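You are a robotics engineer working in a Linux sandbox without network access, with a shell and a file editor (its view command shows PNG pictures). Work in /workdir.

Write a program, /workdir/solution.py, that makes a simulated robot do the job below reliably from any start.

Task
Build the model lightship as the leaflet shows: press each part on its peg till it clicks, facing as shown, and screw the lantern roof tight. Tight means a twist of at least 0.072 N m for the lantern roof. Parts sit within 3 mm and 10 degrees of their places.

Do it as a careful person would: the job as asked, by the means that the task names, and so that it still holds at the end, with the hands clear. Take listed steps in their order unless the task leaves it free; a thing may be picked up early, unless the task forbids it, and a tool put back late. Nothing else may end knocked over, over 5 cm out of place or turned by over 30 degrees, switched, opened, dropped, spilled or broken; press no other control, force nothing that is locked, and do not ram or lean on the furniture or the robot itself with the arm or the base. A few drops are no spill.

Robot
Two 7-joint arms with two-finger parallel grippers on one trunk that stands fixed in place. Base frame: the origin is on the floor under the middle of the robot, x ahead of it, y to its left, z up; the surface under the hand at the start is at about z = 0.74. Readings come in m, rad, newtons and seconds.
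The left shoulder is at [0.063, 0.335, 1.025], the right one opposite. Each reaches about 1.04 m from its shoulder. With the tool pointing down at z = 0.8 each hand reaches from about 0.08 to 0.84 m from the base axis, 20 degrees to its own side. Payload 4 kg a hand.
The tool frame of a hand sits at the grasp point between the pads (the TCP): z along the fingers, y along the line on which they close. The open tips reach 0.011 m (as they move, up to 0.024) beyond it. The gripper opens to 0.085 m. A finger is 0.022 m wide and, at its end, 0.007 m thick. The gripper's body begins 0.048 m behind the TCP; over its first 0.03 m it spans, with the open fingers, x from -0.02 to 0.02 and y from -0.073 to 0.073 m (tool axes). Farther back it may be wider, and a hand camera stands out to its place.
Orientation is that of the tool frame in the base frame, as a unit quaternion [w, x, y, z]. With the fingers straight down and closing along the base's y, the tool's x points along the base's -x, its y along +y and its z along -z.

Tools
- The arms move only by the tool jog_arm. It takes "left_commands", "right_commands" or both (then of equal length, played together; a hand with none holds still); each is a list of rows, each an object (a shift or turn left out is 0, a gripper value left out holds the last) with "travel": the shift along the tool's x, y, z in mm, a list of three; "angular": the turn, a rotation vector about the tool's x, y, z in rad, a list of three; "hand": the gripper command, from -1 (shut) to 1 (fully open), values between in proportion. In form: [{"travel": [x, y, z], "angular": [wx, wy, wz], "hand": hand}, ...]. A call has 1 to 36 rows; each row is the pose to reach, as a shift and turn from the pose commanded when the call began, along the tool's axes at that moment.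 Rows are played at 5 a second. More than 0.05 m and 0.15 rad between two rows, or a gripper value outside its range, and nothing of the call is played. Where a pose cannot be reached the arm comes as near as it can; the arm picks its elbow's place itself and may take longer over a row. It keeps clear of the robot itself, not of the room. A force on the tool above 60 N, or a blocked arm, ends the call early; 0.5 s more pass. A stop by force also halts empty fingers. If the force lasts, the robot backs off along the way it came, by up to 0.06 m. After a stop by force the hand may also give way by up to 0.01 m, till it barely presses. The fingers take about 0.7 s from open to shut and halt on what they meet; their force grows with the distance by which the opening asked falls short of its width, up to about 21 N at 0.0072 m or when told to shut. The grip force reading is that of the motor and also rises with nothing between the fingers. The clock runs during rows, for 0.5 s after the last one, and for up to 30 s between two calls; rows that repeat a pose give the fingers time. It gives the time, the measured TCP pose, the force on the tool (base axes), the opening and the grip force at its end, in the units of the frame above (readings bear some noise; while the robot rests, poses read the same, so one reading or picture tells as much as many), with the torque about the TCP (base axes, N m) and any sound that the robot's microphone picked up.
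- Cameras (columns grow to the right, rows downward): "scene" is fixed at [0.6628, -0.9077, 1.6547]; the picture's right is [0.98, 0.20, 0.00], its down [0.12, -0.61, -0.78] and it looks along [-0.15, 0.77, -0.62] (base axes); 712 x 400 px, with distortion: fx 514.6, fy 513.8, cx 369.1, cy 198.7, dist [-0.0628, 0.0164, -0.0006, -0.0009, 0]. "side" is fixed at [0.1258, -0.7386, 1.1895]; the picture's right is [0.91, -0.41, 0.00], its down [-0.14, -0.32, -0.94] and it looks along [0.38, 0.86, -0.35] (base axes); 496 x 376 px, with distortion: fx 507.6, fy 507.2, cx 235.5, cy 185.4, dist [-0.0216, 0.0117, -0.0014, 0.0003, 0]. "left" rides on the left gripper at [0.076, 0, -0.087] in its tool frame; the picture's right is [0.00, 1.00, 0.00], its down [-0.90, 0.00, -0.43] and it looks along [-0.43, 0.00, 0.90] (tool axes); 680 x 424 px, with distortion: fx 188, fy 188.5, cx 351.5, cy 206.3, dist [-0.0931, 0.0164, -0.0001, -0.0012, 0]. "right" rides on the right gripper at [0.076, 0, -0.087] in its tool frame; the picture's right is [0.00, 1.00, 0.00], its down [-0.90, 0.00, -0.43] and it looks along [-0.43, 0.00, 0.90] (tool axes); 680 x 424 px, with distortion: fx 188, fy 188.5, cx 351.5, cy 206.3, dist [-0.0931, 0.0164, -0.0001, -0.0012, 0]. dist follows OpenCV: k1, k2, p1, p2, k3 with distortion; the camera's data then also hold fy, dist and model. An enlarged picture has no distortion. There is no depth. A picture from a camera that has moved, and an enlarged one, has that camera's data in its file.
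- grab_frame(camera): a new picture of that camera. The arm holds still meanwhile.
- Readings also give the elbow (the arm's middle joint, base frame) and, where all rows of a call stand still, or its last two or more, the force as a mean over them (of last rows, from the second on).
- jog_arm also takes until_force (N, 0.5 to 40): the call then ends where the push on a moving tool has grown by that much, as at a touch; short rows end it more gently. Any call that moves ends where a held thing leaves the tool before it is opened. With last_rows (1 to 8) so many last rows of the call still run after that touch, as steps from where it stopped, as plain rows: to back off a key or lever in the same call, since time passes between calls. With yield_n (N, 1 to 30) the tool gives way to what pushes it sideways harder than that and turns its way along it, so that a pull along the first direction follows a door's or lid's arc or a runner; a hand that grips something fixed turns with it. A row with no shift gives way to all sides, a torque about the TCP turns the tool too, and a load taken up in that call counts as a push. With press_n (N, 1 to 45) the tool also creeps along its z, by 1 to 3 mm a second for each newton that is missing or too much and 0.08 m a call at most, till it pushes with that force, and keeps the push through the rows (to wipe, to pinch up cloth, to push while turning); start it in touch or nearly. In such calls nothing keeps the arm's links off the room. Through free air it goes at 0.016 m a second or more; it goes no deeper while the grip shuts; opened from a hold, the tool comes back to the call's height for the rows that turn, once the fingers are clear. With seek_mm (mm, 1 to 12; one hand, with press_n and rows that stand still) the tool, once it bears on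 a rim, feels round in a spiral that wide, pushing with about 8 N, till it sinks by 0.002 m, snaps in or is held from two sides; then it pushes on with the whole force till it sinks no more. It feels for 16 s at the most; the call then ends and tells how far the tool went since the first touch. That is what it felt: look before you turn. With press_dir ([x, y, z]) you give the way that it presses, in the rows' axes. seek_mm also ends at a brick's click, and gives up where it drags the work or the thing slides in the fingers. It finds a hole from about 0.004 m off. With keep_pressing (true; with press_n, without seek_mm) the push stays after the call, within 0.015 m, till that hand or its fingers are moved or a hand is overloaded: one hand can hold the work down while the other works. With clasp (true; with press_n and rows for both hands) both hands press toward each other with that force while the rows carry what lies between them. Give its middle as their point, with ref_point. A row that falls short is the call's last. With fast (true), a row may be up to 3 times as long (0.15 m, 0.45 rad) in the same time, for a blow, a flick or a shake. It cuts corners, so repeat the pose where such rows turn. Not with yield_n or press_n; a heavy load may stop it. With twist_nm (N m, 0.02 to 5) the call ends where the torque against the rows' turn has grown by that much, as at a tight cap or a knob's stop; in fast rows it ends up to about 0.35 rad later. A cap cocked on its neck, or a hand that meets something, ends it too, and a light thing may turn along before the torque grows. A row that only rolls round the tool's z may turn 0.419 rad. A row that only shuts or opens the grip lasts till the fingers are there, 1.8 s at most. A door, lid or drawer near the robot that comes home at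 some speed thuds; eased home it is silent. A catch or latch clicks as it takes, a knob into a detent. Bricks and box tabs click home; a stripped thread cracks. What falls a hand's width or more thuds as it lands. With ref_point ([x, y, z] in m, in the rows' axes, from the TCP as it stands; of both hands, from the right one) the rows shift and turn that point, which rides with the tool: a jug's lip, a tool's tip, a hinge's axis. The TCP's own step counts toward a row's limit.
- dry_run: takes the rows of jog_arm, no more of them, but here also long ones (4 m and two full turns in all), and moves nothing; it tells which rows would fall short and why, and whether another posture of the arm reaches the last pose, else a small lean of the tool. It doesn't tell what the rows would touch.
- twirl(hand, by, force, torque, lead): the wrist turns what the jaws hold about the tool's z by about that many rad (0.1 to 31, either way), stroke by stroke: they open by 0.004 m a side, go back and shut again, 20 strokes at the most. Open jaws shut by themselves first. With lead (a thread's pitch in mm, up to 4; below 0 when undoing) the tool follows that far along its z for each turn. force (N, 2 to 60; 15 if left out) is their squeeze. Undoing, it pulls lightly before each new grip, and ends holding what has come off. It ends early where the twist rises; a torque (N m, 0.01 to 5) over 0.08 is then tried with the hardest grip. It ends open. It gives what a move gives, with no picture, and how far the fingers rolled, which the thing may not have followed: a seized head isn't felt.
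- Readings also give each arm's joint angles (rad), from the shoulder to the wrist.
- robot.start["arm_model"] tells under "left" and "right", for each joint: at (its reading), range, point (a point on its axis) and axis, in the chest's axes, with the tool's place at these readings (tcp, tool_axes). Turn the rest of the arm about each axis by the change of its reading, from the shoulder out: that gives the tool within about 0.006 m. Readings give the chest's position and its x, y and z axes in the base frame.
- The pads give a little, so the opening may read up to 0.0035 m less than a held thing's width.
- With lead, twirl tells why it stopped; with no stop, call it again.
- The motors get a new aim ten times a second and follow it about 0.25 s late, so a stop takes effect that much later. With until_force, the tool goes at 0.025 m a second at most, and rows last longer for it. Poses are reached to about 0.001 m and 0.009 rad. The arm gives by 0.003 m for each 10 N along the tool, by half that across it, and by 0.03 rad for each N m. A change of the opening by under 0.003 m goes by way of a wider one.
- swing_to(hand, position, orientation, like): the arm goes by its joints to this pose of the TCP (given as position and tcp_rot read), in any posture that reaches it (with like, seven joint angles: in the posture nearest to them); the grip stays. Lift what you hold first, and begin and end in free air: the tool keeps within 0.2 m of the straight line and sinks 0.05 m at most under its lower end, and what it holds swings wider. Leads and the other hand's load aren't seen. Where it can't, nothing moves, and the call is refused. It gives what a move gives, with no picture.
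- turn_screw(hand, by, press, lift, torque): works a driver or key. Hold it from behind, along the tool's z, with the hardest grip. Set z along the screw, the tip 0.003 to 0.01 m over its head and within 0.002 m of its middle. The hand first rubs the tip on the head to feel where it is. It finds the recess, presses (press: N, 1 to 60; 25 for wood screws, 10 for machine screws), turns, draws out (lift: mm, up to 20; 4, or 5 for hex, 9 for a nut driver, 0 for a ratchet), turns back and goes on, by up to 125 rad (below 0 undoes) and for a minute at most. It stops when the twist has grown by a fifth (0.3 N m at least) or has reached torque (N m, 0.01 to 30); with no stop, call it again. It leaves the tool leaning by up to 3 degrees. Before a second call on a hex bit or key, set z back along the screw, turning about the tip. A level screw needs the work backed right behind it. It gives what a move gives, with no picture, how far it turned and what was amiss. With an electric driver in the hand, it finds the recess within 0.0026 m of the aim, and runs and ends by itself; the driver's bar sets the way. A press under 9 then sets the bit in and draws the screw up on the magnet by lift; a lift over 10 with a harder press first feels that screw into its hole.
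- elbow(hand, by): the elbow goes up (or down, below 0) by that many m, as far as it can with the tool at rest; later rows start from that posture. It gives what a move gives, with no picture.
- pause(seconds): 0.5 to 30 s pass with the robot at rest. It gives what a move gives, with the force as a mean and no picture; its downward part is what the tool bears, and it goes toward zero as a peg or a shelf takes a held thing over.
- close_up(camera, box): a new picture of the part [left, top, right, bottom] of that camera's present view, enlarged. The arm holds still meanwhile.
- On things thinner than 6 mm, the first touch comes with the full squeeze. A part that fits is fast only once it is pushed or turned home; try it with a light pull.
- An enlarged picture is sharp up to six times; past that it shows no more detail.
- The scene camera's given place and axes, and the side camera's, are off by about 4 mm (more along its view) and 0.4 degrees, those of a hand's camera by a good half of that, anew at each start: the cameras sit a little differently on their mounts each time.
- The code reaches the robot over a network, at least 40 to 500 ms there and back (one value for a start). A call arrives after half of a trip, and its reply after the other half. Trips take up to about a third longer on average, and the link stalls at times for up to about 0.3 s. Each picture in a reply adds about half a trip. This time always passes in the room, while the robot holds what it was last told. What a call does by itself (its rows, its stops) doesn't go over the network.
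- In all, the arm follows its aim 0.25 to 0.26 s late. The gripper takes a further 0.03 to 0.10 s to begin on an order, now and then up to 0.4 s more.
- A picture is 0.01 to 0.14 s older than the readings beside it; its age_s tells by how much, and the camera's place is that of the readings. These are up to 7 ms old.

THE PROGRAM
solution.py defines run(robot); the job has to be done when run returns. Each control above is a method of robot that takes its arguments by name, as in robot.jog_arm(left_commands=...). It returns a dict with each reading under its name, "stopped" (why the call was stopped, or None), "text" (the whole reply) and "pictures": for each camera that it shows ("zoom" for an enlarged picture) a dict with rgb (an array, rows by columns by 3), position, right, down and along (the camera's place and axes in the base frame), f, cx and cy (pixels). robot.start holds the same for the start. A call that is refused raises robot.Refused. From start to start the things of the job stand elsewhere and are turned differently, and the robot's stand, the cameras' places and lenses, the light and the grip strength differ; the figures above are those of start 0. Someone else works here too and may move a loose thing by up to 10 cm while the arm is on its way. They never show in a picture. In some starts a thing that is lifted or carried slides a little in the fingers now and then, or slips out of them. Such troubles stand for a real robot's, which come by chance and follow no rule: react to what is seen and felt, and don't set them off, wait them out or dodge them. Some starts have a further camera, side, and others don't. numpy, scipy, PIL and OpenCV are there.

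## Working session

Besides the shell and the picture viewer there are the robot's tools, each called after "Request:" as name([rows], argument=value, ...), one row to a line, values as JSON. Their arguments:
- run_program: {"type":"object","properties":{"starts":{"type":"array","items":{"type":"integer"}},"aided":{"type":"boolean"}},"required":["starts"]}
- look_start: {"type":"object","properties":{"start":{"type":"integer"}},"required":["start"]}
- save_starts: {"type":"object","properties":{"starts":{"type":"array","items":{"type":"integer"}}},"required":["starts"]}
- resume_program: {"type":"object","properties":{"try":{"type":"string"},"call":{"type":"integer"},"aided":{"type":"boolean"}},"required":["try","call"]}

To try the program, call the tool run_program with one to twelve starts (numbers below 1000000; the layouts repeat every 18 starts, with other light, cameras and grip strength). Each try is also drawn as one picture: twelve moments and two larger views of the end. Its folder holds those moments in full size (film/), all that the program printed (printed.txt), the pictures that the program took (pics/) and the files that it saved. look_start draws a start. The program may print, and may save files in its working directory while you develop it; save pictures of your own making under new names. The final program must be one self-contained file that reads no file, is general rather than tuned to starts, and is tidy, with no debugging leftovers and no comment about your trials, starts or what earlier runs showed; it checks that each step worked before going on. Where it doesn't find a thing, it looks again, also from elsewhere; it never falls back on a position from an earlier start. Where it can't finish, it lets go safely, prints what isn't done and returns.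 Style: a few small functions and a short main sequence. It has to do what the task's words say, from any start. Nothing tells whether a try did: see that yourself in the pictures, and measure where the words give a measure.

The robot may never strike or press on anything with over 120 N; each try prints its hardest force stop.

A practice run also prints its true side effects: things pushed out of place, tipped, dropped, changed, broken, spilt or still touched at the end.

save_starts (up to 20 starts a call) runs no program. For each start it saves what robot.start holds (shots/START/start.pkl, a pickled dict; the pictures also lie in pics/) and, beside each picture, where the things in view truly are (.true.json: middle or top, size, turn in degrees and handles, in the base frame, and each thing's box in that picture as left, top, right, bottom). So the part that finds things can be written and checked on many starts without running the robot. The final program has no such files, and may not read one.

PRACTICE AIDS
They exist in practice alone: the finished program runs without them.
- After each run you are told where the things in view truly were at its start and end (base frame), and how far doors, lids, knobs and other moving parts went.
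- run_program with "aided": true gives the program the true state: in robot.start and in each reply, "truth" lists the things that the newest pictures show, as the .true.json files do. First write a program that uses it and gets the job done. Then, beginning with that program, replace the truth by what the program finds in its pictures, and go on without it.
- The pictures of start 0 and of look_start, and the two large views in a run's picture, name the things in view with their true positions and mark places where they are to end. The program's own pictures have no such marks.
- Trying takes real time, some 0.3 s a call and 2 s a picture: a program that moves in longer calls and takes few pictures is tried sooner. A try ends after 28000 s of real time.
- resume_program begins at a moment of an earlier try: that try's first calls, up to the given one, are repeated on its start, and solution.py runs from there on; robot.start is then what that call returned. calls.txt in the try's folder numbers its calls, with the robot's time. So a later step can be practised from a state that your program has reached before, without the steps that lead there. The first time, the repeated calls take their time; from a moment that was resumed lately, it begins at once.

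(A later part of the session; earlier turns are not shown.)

View /workdir/v/t.png

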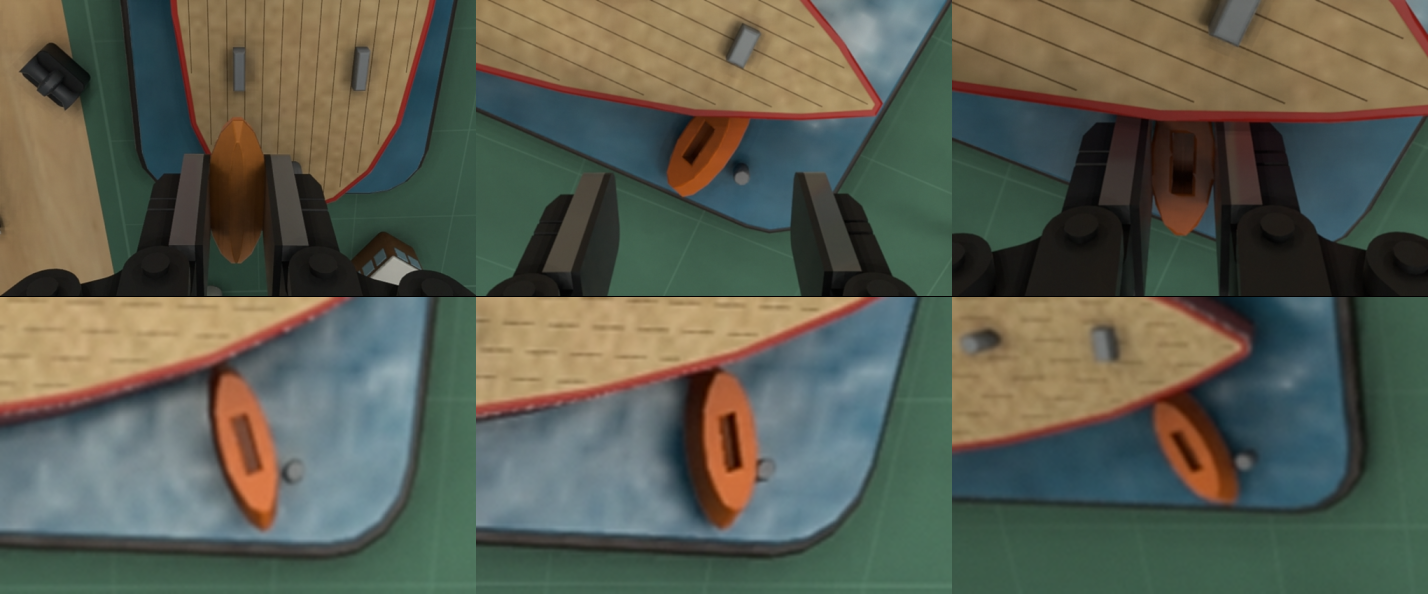

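```bash
cd /workdir && wc -l src/*.py && cat tmp/x12.py && cat src/e_scene.py
```

```text
  194 src/a_geom.py
  192 src/b_models.py
  276 src/c_fit.py
  178 src/d_hand.py
  244 src/e_scene.py
  269 src/f_plan.py
  128 src/g_look.py
  226 src/h_work.py
   49 src/z_main.py
 1756 total
exec(open('dev.py').read())
d=TR('040_start13'); ims=[]
for e in d['trace']:
    if e['tag'] in('pre','load') and e['call']>130: ims.append(VW(d,e).rgb)
V=SV(d,3); P=np.array([.541,-.057,.761])
for v in facing_views(V,P):
    x,y=v.pixels(P).astype(int); x=np.clip(x,85,595); y=np.clip(y,53,371); ims.append(cv2.resize(v.rgb[y-53:y+53,x-85:x+85],(680,424),interpolation=cv2.INTER_CUBIC))
sheet(ims[-6:],scale=.7)
sc=unpack([e for e in d['trace'] if e['tag']=='scene'][3]['scene']); sc.ship.shape=HULL; sc.parts=[]
print(sc.aboard(.0138,np.array([P])), sc.ship.shape.gap(apply(inverse(sc.ship.pose),[P])))
for w in [LIFEBOAT,*fallen(LIFEBOAT)]:
    r=search(V,w.shape,stances(w,TABLE+.0138),P*[1,1,0],(0,0),lambda s:np.linalg.norm((s-P)[:,:2],axis=1)<.02,most=1); print(keyof(w),round(w.lean,2),[(round(s,2),T[:3,3],np.degrees(yaw_of(T)).round(),round(likeness(facing_views(V,P),w.shape,T),2)) for s,T in r])


# ---------------------------------------------------------------- what stands where

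MIDDLE, REACH, CELL = np.array([0.6, 0.1, 0]), (0.42, 0.56), 6 * MM
CELLS = MIDDLE + lattice(*REACH, step=CELL).reshape(2 * int(REACH[1] // CELL) + 1, -1, 3)


def cell_of(spots):
    """The rows and columns of the spots on the map of the table."""
    places = np.round((spots - CELLS[0, 0])[:, 1::-1] / CELL).astype(int)
    return tuple(places.clip(0, np.subtract(CELLS.shape[:2], 1)).T)


@dataclass(eq=False)
class Thing:
    shape: Shape
    pose: np.ndarray
    kind: Kind = None

    def box(self, margin):
        """The corners of a box round it."""
        return apply(self.pose, list(product(*zip(self.shape.low - margin, self.shape.high + margin))))

    def resembles(self, other):
        return other.kind is self.kind and np.linalg.norm((other.pose - self.pose)[:3, 3]) < 0.01

    def points(self):
        return apply(self.pose, self.shape.cloud)

    def stands_on(self, spots, margin):
        """Which of the spots on the table it takes up."""
        return beneath(apply(self.pose, self.shape.corners), spots, margin)


def beneath(corners, spots, margin=0.0):
    """Which of the spots lie within the outline of those corners, as seen from above."""
    outline = ConvexHull(corners[:, :2]).equations
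    return (spots[..., :2] @ outline[:, :2].T + outline[:, 2]).max(-1) < margin


def stances(kind, height):
    """The part standing at that height over the base frame's origin, turned every way that looks different."""
    step = np.pi / (12 if kind.shape.spread < 0.05 else 24)
    return [upright((0, 0, height), yaw) for yaw in np.arange(0, max(kind.period - 0.01, 0.1), step)]


def locate(views, shape, guesses, reach):
    """The pose of a large thing on the table, from the best of several rough guesses."""
    poses = [fit(views, shape, sweep(views, shape, guess, reach, 0.05), standing()) for guess in guesses]
    return max(poses, key=partial(likeness, views, shape))


class Scene:
    """The ship as built so far, the loose parts, and all else that is in the way."""

    def __init__(self):
        self.ship, self.leaflet = Thing(HULL, None), Thing(LEAFLET, None)
        self.steps, self.slack = list(STEPS), []
        self.parts, self.racks, self.false_finds, self.flops = [], [], [], []
        self.blocked, self.clutter, self.wall = None, None, None
        self.first_views, self.first_parts = [], []
        self.known, self.mishaps = False, 0

    def take_stock(self, views):
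        """Find everything afresh in pictures of the whole table."""
        self.find_ship(views, upright(MIDDLE + [0, 0, TABLE], -np.pi / 2), 0.2, np.pi / 2)
        behind = [upright(self.ship.pose[:3, 3] + [0.13, 0, 0], yaw) for yaw in np.linspace(-0.4, 0.4, 9)]
        self.leaflet.pose = locate(views, LEAFLET, behind, (0.12, 0.14))
        if self.blocked is None:
            self.map_table(views)
        self.find_parts(views)
        if not self.first_views:
            self.first_views, self.first_parts = views, [replace(part) for part in self.parts]
        self.known = True

    def find_ship(self, views, guess, reach, turn):
        rough = sweep(views, self.ship.shape, guess, (reach, reach), turn)
        T = locate(views, self.ship.shape, [rough, rough @ upright((0, 0, 0), np.pi)], (0.02, 0.02))
        trace("located", views=views, T=T, scene=self)  #D
        if likeness(views, self.ship.shape, T) < 0.15:
            raise Mishap("the ship is not in sight")
        self.ship.pose = T

    def map_table(self, views):
        """Find where the table is bare, and put up points for the walls, cards and boxes that bound it."""
        middle, shifts = np.array([MIDDLE + [0, 0, TABLE]]), (CELLS - MIDDLE).reshape(-1, 3)
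        bare = np.max([view.probe(colour, middle, shifts, CELL / 2)[0]
                       for view in views for colour in ("wood", "mat", "slate")], 0).reshape(CELLS.shape[:2]) > 0.6
        blocked = cv2.morphologyEx(np.uint8(~bare), cv2.MORPH_CLOSE, np.ones((3, 3)))
        self.blocked = cv2.morphologyEx(blocked, cv2.MORPH_OPEN, np.ones((9, 9))) > 0
        self.blocked |= self.leaflet.stands_on(CELLS, 0)
        near, self.wall = CELLS[0, self.blocked.mean(0) < 0.6, 0].min(), CELLS[self.blocked.mean(1) < 0.6, 0, 1].max()
        self.blocked |= CELLS[..., 0] < near
        things = self.blocked & ((CELLS[..., 0] > near + 0.03) | (CELLS[..., 1] > self.wall))
        things &= ~self.leaflet.stands_on(CELLS, 0.025)
        _, labels, boxes, _ = cv2.connectedComponentsWithStats(np.uint8(things))
        long = boxes[:, cv2.CC_STAT_WIDTH] * CELL > 0.16
        tall = things & long[labels]
        for column, row, length, width, _ in boxes[~long]:  # the shaded far side of a box can pass for the mat
            things[row:row + width, column:column + length + 3] = True
        rim = things & ~cv2.erode(np.uint8(things), np.ones((3, 3))).astype(bool)
        layers = [CELLS[rim & (tall | (z < 0.09))] + [0, 0, TABLE + z] for z in np.arange(0, 0.45, 0.01)]
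        self.clutter = np.vstack(layers + [CELLS[things & ~tall] + [0, 0, TABLE + 0.085]])

    def ways(self, kind):
        """The ways in which a part of this kind may stand: after a mishap it may have fallen over."""
        return [kind, *fallen(kind)] if self.mishaps or self.flops else [kind]

    def odds(self, way):
        """How likely a part is to stand that way; less so for each move that has failed with it."""
        return (0.8 if way.lean else 1) * 0.85 ** sum(move.part.kind is way for move in self.flops)

    def scan(self, views, ways, floors):
        """Where a part may stand in one of those ways on one of those floors, each find with its score."""
        for way, floor in product(ways, floors):
            aboard = floor > RACK.high[2]
            possible = partial(self.aboard, floor) if aboard else partial(self.suits, way)
            for score, T in search(views, way.shape, stances(way, TABLE + floor), MIDDLE, REACH, possible, most=4):
                if not aboard or self.ship.shape.gap(apply(inverse(self.ship.pose) @ T, [way.shape.middle])) > 3 * MM:
                    yield score * self.odds(way) * (0.8 if aboard else 1), Thing(way.shape, T, way)

    def finds(self, views, kind, count):
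        """Where parts of this kind may be: standing, else fallen, and the next part even aboard or on its seat."""
        ways, is_next = self.ways(kind), kind is self.steps[0][0]
        finds = list(self.scan(views, [kind], [0] + [RACK.high[2]] * (kind is MAST)))
        if sum(score > 0.35 for score, _ in finds) < count or (is_next and self.flops):
            finds += self.scan(views, ways[1:], [0])
        if is_next and self.mishaps:
            finds += self.scan(views, ways, np.multiply(DECKS, MM))
            score = likeness(facing_views(views, self.seat()[:3, 3]), kind.shape, self.seat(), self.covers())
            finds.append((0.6 * score, Thing(kind.shape, self.seat(), kind)))
        return finds

    def ranked(self, views, kind, count):
        """The likely finds of a kind, best first; one that a closer look did not bear out ranks low."""
        finds = [(score * 0.4 ** sum(map(part.resembles, self.false_finds)), part)
                 for score, part in self.finds(views, kind, count) if score > 0.1 * 0.85 ** self.mishaps]
        trace("finds", finds=finds)  #D
        return [part for _, part in sorted(finds, key=itemgetter(0), reverse=True)]

    def is_stranger(self, views, find):
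        """Whether what passes for a part that has got elsewhere is some other thing, which was there all along."""
        strayed = find.kind.lean or find.pose[2, 3] > TABLE + 0.01 or any(
            move.part.kind.name == find.kind.name for move in self.flops)
        if not strayed or any(map(find.resembles, self.first_parts)):
            return False
        then, now = (polish(seen, find.shape, find.pose, 2 * MM, 0, ())[0] for seen in (self.first_views, views))
        trace("stranger", part=find, then=then, now=now)  #D
        return then > 0.6 * now

    def find_parts(self, views):
        """Search for all the parts still to be mounted, and for the rack that the masts stand in."""
        self.parts = []
        for kind in PLAINEST_FIRST:
            count = sum(kind is wanted for wanted, _ in self.steps)
            for part in self.ranked(views, kind, count) if count else ():
                twice = any(twin.stands_on(part.pose[:3, 3], 0) for twin in self.loose(kind))
                if len(self.loose(kind)) < count and not twice and not self.is_stranger(views, part):
                    self.parts.append(part)
        masts = [part.pose[:3, 3] for part in self.loose(MAST)]
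        if len(masts) == 2 and not self.racks:
            (x, y, _), (dx, dy, _) = np.mean(masts, 0), masts[1] - masts[0]
            self.racks = [Thing(RACK, upright((x, y, TABLE), np.arctan2(dy, dx)))]

    def loose(self, kind):
        return [part for part in self.parts if part.kind.name == kind.name]

    def aboard(self, floor, spots):
        """At which of the spots the ship, its pegs aside, reaches just that high."""
        tops = np.zeros(len(spots))
        for colour, points in self.ship.shape.solids if self.ship.stands_on(spots, 0).any() else ():
            if colour != "grey":
                tops = np.maximum(tops, points[:, 2].max() * MM * beneath(apply(self.ship.pose, points * MM), spots))
        return np.abs(tops - floor) < MM

    def vacant(self, spots, margin=4 * MM, but=None):
        """Which of the spots are on the table and not taken up by anything known."""
        vacant = ~self.blocked[cell_of(spots)]
        for thing in self.things(but):
            distances = np.linalg.norm((spots - thing.pose[:3, 3])[:, :2], axis=1)
            if vacant.any() and distances.min() < 2 * thing.shape.radius + margin:
                vacant &= ~thing.stands_on(spots, margin)
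        return vacant

    def suits(self, way, spots, but=None):
        """At which of the spots on the table a part may lie that way; what props one up is the ship's base."""
        if way.propped:
            return self.ship.stands_on(spots, way.shape.spread) & ~self.ship.stands_on(spots, -0.01)
        return self.vacant(spots, but=but)

    def free_spot(self, near, but):
        """A roomy spot on the table near that one."""
        spots = near + lattice(0.15, 0.2, step=0.01)
        taken = cKDTree(self.obstacles(but)[:, :2]).query(spots[:, :2])[0]
        merit = np.minimum(taken, 0.08) - 0.15 * np.linalg.norm(spots - near, axis=1)
        merit -= sum(~self.vacant(spots + [dx, 0, 0], but=but) for dx in (-0.06, 0))
        return spots[merit.argmax()]

    def things(self, but=None):
        return [thing for thing in [self.ship, self.leaflet, *self.parts] if thing is not but]

    def obstacles(self, but=None):
        points = np.vstack([self.clutter] + [thing.points() for thing in self.things(but) + self.racks])
        return points[np.unique((points / (3 * MM)).round() @ [1e6, 1e3, 1], return_index=True)[1]]

    def covers(self, but=None):
        return [(thing.shape, thing.pose) for thing in self.things(but)]

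    def skyline(self, but=None):
        """The height that clears everything that somebody might have moved."""
        return max(thing.pose[2, 3] + thing.shape.high[2] for thing in [self.ship, *self.parts] if thing is not but)

    def relief(self, but):
        """For each cell of the map, how high the ship and the other parts reach within two cells of it."""
        tops = np.full(CELLS.shape[:2], TABLE)
        for points in (thing.points() for thing in [self.ship, *self.parts, *self.racks] if thing is not but):
            np.maximum.at(tops, cell_of(points), points[:, 2])
        return cv2.dilate(tops, np.ones((5, 5)))

    def margins(self):
        """For each cell of the map, how far it is from the ship, the room behind it and the end of the bare table."""
        hull = apply(self.ship.pose, HULL.corners)
        awkward = self.blocked | beneath(np.vstack([hull, hull + [0.2, 0, 0]]), CELLS)
        return CELL * cv2.distanceTransform(np.uint8(~awkward), cv2.DIST_L2, 5)

    def seat(self):
        """Where the next part belongs."""
        return self.ship.pose @ pose(np.multiply(self.steps[0][1], MM))

    def around_seat(self, peg):
        """The next part's peg, or else the rest of the ship, in the frame of the seat."""
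        solids = shifted(self.ship.shape.solids, -np.array(self.steps[0][1]))
        return Shape(*[(colour, points) for colour, points in solids
                       if peg == (colour != "line" and np.linalg.norm(points[:, :2].mean(0)) < 3 < points[:, 2].max())])

    def peg(self):
        return self.around_seat(peg=True)

    def build(self, part):
        """Take note that the next part is now a piece of the ship."""
        self.parts.remove(part)
        self.ship.shape = Shape(*self.ship.shape.solids, *shifted(part.shape.solids, self.steps.pop(0)[1]))
        self.mishaps = 0
```

```bash
cd /workdir && cat src/c_fit.py
```

```text
# ---------------------------------------------------------------- fitting shapes to pictures

# A colour is a stretch of log(red / green), log(yellow / blue) and a range of log brightness.
COLOURS = {
    "black": ((-0.06, 0), (0.02, 0.03), 0, 4.3), "grey": ((0, -0.02), (0.04, 0.12), 4.0, 5.3),
    "white": ((-0.06, 0.02), (0.05, 0.13), 4.3, 6), "brown": ((0, 0), (0.35, 0.6), 0, 4.4),
    "red": ((0.45, 0.3), (1.3, 0.85), 0, 5), "orange": ((0.38, 0.65), (0.69, 1.4), 3.5, 5.2),
    "yellow": ((0.13, 0.58), (0.2, 1.5), 3.3, 5.4), "green": ((-0.42, 0.21), (-1.05, 0.09), 0, 4.5),
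    "blue": ((-0.3, -0.42), (-0.6, -0.8), 0, 4.8), "sea": ((-0.12, -0.1), (-0.62, -0.5), 4.0, 5.1),
    "sage": ((-0.2, 0.05), (-0.28, 0.04), 4.0, 5), "tan": ((0.17, 0.52), (0.28, 0.76), 3.4, 4.9),
    "wood": ((0.12, 0.3), (0.22, 0.52), 4.3, 5.4), "mat": ((-0.26, 0.02), (-0.42, -0.03), 3.7, 4.9),
    "glass": ((-0.14, -0.05), (0.08, 0.22), 3.8, 5.1), "slate": ((-0.11, -0.15), (-0.15, -0.2), 3.9, 4.7)}


class View:
    """An enlarged (undistorted) picture and the pose of the camera that took it."""

    def __init__(self, picture, mount=np.eye(4), cast=(0, 0, 0)):
        u, _, vt = np.linalg.svd(np.array([picture["right"], picture["down"], picture["along"]], float).T)
        self.given = pose(picture["position"], u @ vt)
        self.camera = self.given @ mount
        self.f, self.centre = picture["f"], np.array([picture["cx"], picture["cy"]])
        self.rgb, self.cast = np.asarray(picture["rgb"]), np.float32(cast)
        self.size = np.array(self.rgb.shape[1::-1])

    def smooth(self):
        return cv2.GaussianBlur(self.rgb.astype(np.float32), (0, 0), 0.9)

    @lru_cache(maxsize=4)
    def tone(self):
        """The picture in channels that show its edges well."""
        return cv2.transform(np.sqrt(self.smooth() / 255), np.array([[1 / 3] * 3, [1, -1, 0], [0.4, 0.4, -0.8]]))

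    @lru_cache(maxsize=2)
    def chroma(self):
        """The picture in the terms of the table of colours."""
        channels = np.array([[1, -1, 0], [0.5, 0.5, -1], [1 / 3] * 3])
        return cv2.transform(np.log(self.smooth() + 10), np.c_[channels, -self.cast])

    @property
    def eye(self):
        return self.camera[:3, 3]

    def pixels(self, points):
        q = apply(inverse(self.camera), points)
        return q[..., :2] / np.maximum(q[..., 2:], 1e-4) * self.f + self.centre

    def scale(self, point):
        """Pixels to a metre at that point."""
        return self.f / max(apply(inverse(self.camera), point)[2], 0.01)

    def shows(self, pixels, margin=2):
        return ((pixels > margin) & (pixels < self.size - 1 - margin)).all(-1)

    @lru_cache(maxsize=64)
    def coloured(self, colour):
        """How like that colour each pixel is, as bytes."""
        a, b, dark, bright = map(np.float32, COLOURS[colour])
        red, yellow, light = cv2.split(self.chroma())
        red, yellow, (dr, dy) = red - a[0], yellow - a[1], b - a
        share = ((red * dr + yellow * dy) / (dr ** 2 + dy ** 2)).clip(0, 1)
        off = (red - share * dr) ** 2 + (yellow - share * dy) ** 2 + (0.4 * (light - light.clip(dark, bright))) ** 2
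        return as_bytes(1 / (1 + (off / 0.1 ** 2) ** 2))

    @lru_cache(maxsize=200)
    def layer(self, name, shrink):
        """A colour's map, or that of the edges' directions (as doubled angles), at a smaller size."""
        image = self.tone() if name == "edges" else self.coloured(name)
        image = cv2.resize(image, None, fx=1 / shrink, fy=1 / shrink, interpolation=cv2.INTER_AREA)
        if name != "edges":
            return image
        x, y = (cv2.Sobel(image, -1, *order, scale=1 / 8) for order in ((1, 0), (0, 1)))
        xx, yy, xy = (x * x).sum(2), (y * y).sum(2), (x * y).sum(2)
        directions = np.dstack([xx - yy, 2 * xy]) / (xx + yy + 0.018 ** 2)[..., None]
        return as_bytes(cv2.GaussianBlur(directions, (0, 0), 0.6))

    def probe(self, name, points, shifts, grain):
        """That layer at each of the points under each of the shifts."""
        shrink = 2 ** (round(2 * np.log2(max(grain * self.scale(points[0]), 1))) / 2)
        x, y, z = (np.add.outer(a, b, dtype=np.float32) for a, b in zip(
            apply(inverse(self.camera), points).T, self.camera[:3, :3].T @ shifts.T))
        u, v = (c / z * float(self.f / shrink) + float((m + 0.5) / shrink - 0.5) for c, m in zip((x, y), self.centre))
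        return np.float32(cv2.remap(self.layer(name, shrink), u, v, cv2.INTER_LINEAR, borderValue=(127, 127))) / 127 - 1


def as_bytes(image):
    """Values from -1 to 1 in little memory."""
    return np.uint8(127 * image + 127.5)


def sample(image, pixels):
    pixels = pixels.astype(np.float32)
    return cv2.remap(image, pixels[..., 0], pixels[..., 1], cv2.INTER_LINEAR, borderMode=cv2.BORDER_REPLICATE)


def in_sight(view, shape, T, rows, covers, most):
    """Those of the rows (which begin with a point of the shape) that the view shows."""
    rows = thinned(rows[view.shows(view.pixels(apply(T, rows[:, :3])))], 3 * most)
    for cover, place, grow in [(shape, T, -0.15 * MM)] + [(cover, place, 0.5 * MM) for cover, place in covers]:
        rows = rows[~cover.hides(apply(inverse(place) @ T, rows[:, :3]), apply(inverse(place), view.eye), grow)]
    return thinned(rows, most)


def seen_edges(view, shape, T, covers=(), most=500):
    return in_sight(view, shape, T, shape.outline(apply(inverse(T), view.eye)), covers, most)


def drawn(view, edges, T):
    """Those edge points in the base frame, as pixels, and their normals in the picture."""
    points = apply(T, edges[:, :3])
    pixels = view.pixels(points)
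    ahead = view.pixels(apply(T, edges[:, :3] + MM * edges[:, 3:])) - pixels
    return points, pixels, ahead[:, ::-1] * [1, -1] / np.linalg.norm(ahead, axis=1, keepdims=True)


def edge_offsets(view, pixels, normals, reach):
    """How far along each normal the picture's nearest clear edge lies, and how clear it is (0 to 1)."""
    steps = np.arange(-np.ceil(reach) - 2, np.ceil(reach) + 3)
    along = normals[:, None, ::-1] * [1, -1]
    lines = pixels[:, None] + steps[:, None] * normals[:, None]
    tone = sum(sample(view.tone(), lines + k * along) for k in (-1.2, 0, 1.2)) / 3
    slope = np.linalg.norm(tone[:, 2:] - tone[:, :-2], axis=2) / 2
    before, here, after = slope[:, :-2], slope[:, 1:-1], slope[:, 2:]
    merit = here / (here + 0.03) * (here >= np.maximum(before, after)) * np.exp(-(steps[2:-2] / reach) ** 2)
    best = np.arange(len(pixels)), merit.argmax(1)
    bend = np.minimum(before[best] - 2 * here[best] + after[best], -1e-9)
    offsets = steps[2:-2][best[1]] + np.clip((before[best] - after[best]) / (2 * bend), -0.5, 0.5)
    return offsets, (merit[best] > 0) * here[best] ** 2 / (here[best] ** 2 + 0.008 ** 2)


def evidence(view, edges, T, reach):
    """Normal equations for the shift and turn that would lay the edges on the picture's, and each edge's weight."""
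    if not len(edges):
        return np.zeros((6, 6)), np.zeros(6), np.zeros(0)
    points, pixels, normals = drawn(view, edges, T)
    scale = view.scale(points.mean(0))
    reach = max(reach * scale, 2.0)
    offsets, clear = edge_offsets(view, pixels, normals, reach)
    weights = clear / (1 + (offsets / (0.45 * reach)) ** 2) ** 2
    q = apply(inverse(view.camera), points)
    pushes = np.c_[normals, -np.sum(normals * q[:, :2] / q[:, 2:], axis=1)] * view.f / q[:, 2:] @ view.camera[:3, :3].T
    J = np.c_[pushes, np.cross(points - T[:3, 3], pushes)]
    noise = max(0.4 * MM * scale, 1.0)
    return J.T * weights @ J / noise ** 2, J.T @ (weights * offsets) / noise ** 2, weights


def difference(T, start):
    return np.r_[T[:3, 3] - start[:3, 3], rotvec(T @ inverse(start))]


def leeway(shift, turn, axes=np.eye(3)):
    """How firmly a pose is known, from its likely shifts (mm) and turns (rad) along those axes."""
    both = np.kron(np.eye(2), axes)
    return both @ np.diag(np.r_[np.multiply(shift, MM), turn] ** -2.0) @ both.T


def standing(turn=0.5):
    return leeway((10, 10, 0.02), (1e-4, 1e-4, turn))


def fit(views, shape, T, firmness, covers=(), reach=1.5 * MM):
    """Move a shape onto the edges in the views."""
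    start = T
    for spans in np.geomspace(reach, 0.25 * MM, 9).reshape(3, 3):
        seen = [seen_edges(view, shape, T, covers) for view in views]
        for span in spans:
            H, g = firmness, firmness @ difference(start, T)
            for view, edges in zip(views, seen):
                more = evidence(view, edges, T, span)
                H, g = H + more[0], g + more[1]
            T = nudged(T, np.linalg.solve(H, g))
    return T


# ---------------------------------------------------------------- searching pictures for shapes

def edge_match(views, shape, T, shifts, grain, covers):
    """How well the pictures' edges follow the shape's under each shift; edges that all run one way count less."""
    total, count = np.zeros(len(shifts)), 0
    for view in views:
        points, _, normals = drawn(view, seen_edges(view, shape, T, covers, 120), T)
        if len(points):
            a, b = np.float32(normals).T
            doubled, seen = np.c_[a * a - b * b, 2 * a * b], view.probe("edges", points, shifts, grain)
            agreement = (seen @ doubled[:, :, None]).sum(0)
            total += agreement[:, 0] - 0.6 * np.linalg.norm(seen.sum(0) - agreement * doubled.mean(0), axis=1)
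            count += len(points)
    return total.clip(0) / max(count, 30)


def colour_match(views, shape, T, shifts, grain, covers):
    """How much of the shape has its own colour in the pictures under each shift."""
    total, count = np.full(len(shifts), 0.8), 2
    for view in views:
        faces = in_sight(view, shape, T, shape.faces(apply(inverse(T), view.eye)), covers, 60)
        for index in np.unique(faces[:, 6]):
            points = apply(T, faces[faces[:, 6] == index, :3])
            total += view.probe(shape.colours[int(index)], points, shifts, grain).sum(0)
        count += len(faces)
    return total / count


def match(views, shape, T, shifts, grain, covers=(), least_colour=0.0):
    colours = colour_match(views, shape, T, shifts, grain, covers)
    edges = edge_match(views, shape, T, shifts, grain, covers) if colours.max() > least_colour else 0
    return colours * (0.1 + edges)


def lattice(*reaches, step):
    """Points a step apart that reach that far each way along x, y and z."""
    axes = [np.arange(-(reach // step), reach // step + 1) * step for reach in (*reaches, 0)[:3]]
    return np.stack(np.meshgrid(*axes), -1).reshape(-1, 3)


def sweep(views, shape, T, reach, turn, covers=(), axes=np.eye(3)):
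    """The best match within that reach along the axes and that turn about the upright, from coarse to fine."""
    step = max(reach) / 12
    while True:
        step = max(step, 0.5 * MM)
        shifts = lattice(*reach, step=step) @ axes.T
        count = min(int(np.ceil(turn * shape.spread / (2 * step))), 12)
        poses = [nudged(T, np.r_[0, 0, 0, 0, 0, yaw]) for yaw in np.linspace(-turn, turn, 2 * count + 1)]
        scores = np.array([match(views, shape, turned, shifts, 0.7 * step, covers) for turned in poses])
        i, k = np.unravel_index(scores.argmax(), scores.shape)
        T = nudged(poses[i], np.r_[shifts[k], 0, 0, 0])
        if step == 0.5 * MM:
            return T
        reach, turn, step = np.minimum(reach, 2.1 * step), turn / max(count, 2), step / 2.5


def likeness(views, shape, T, covers=()):
    """How well the pictures bear the shape out at that pose."""
    return match(views, shape, T, np.zeros((1, 3)), 0.6 * MM, covers)[0]


def facing_views(views, point):
    """The three views that show the point nearest to their middle."""
    offsets = np.array([np.abs(view.pixels(point) / view.size - 0.5).max() for view in views])
    return [views[i] for i in np.argsort(offsets)[:3] if offsets[i] < 0.46]


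def polish(views, shape, T, reach, turn, covers):
    """The best pose near a rough one, after how well the shape shows there and stands out from its ground."""
    views = facing_views(views, apply(T, shape.middle))
    T = fit(views, shape, sweep(views, shape, T, (reach, reach), turn, covers), standing(turn + 1e-4), covers, MM)
    around = 2.2 * shape.spread * np.array([upright((0, 0, 0), a)[:3, 0] for a in np.arange(8) * np.pi / 4])
    return likeness(views, shape, T, covers) * (1 - colour_match(views, shape, T, around, 2 * MM, covers).mean()), T


def search(views, shape, stances, middle, reach, possible, covers=(), most=5):
    """The likeliest poses of the shape at the possible spots round that middle, each with its likeness.

    Stances are its ways to stand, as poses over the base frame's origin.
    """
    step = shape.grain
    tile, rows = lattice(16.5 * step, 16.5 * step, step=step), []
    for centre in middle + lattice(*np.add(reach, 16 * step), step=33 * step):
        shifts = tile[possible(centre + tile)]
        seen = facing_views(views, centre + apply(stances[0], shape.middle))[:2]
        for i, stance in enumerate(stances if seen and len(shifts) else ()):
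            scores = match(seen, shape, pose(centre) @ stance, shifts, 0.7 * step, covers, least_colour=0.3)
            if i == 0 and scores.max() < (0.03 if shape.spread < 0.05 else 0.01):
                break
            rows += [(scores[k], i, *(centre + shifts[k])) for k in np.argsort(-scores)[:40]]
    rows, found = np.array(sorted(rows, reverse=True)).reshape(-1, 5), []
    while len(rows) and len(found) < most:
        here, guesses = np.linalg.norm(rows[:, 2:] - rows[0, 2:], axis=1) < 0.8 * shape.spread + 5 * MM, []
        for T in (pose(spot) @ stances[int(i)] for _, i, *spot in rows[here]):
            if len(guesses) < 3 and all(np.linalg.norm(difference(T, guess)[3:]) > 0.6 for guess in guesses):
                guesses.append(T)
        turn = 0.3 * (len(stances) > 1)
        found.append(max((polish(views, shape, T, 3 * step, turn, covers) for T in guesses), key=itemgetter(0)))
        rows = rows[~here]
    return sorted(found, key=itemgetter(0), reverse=True)
```

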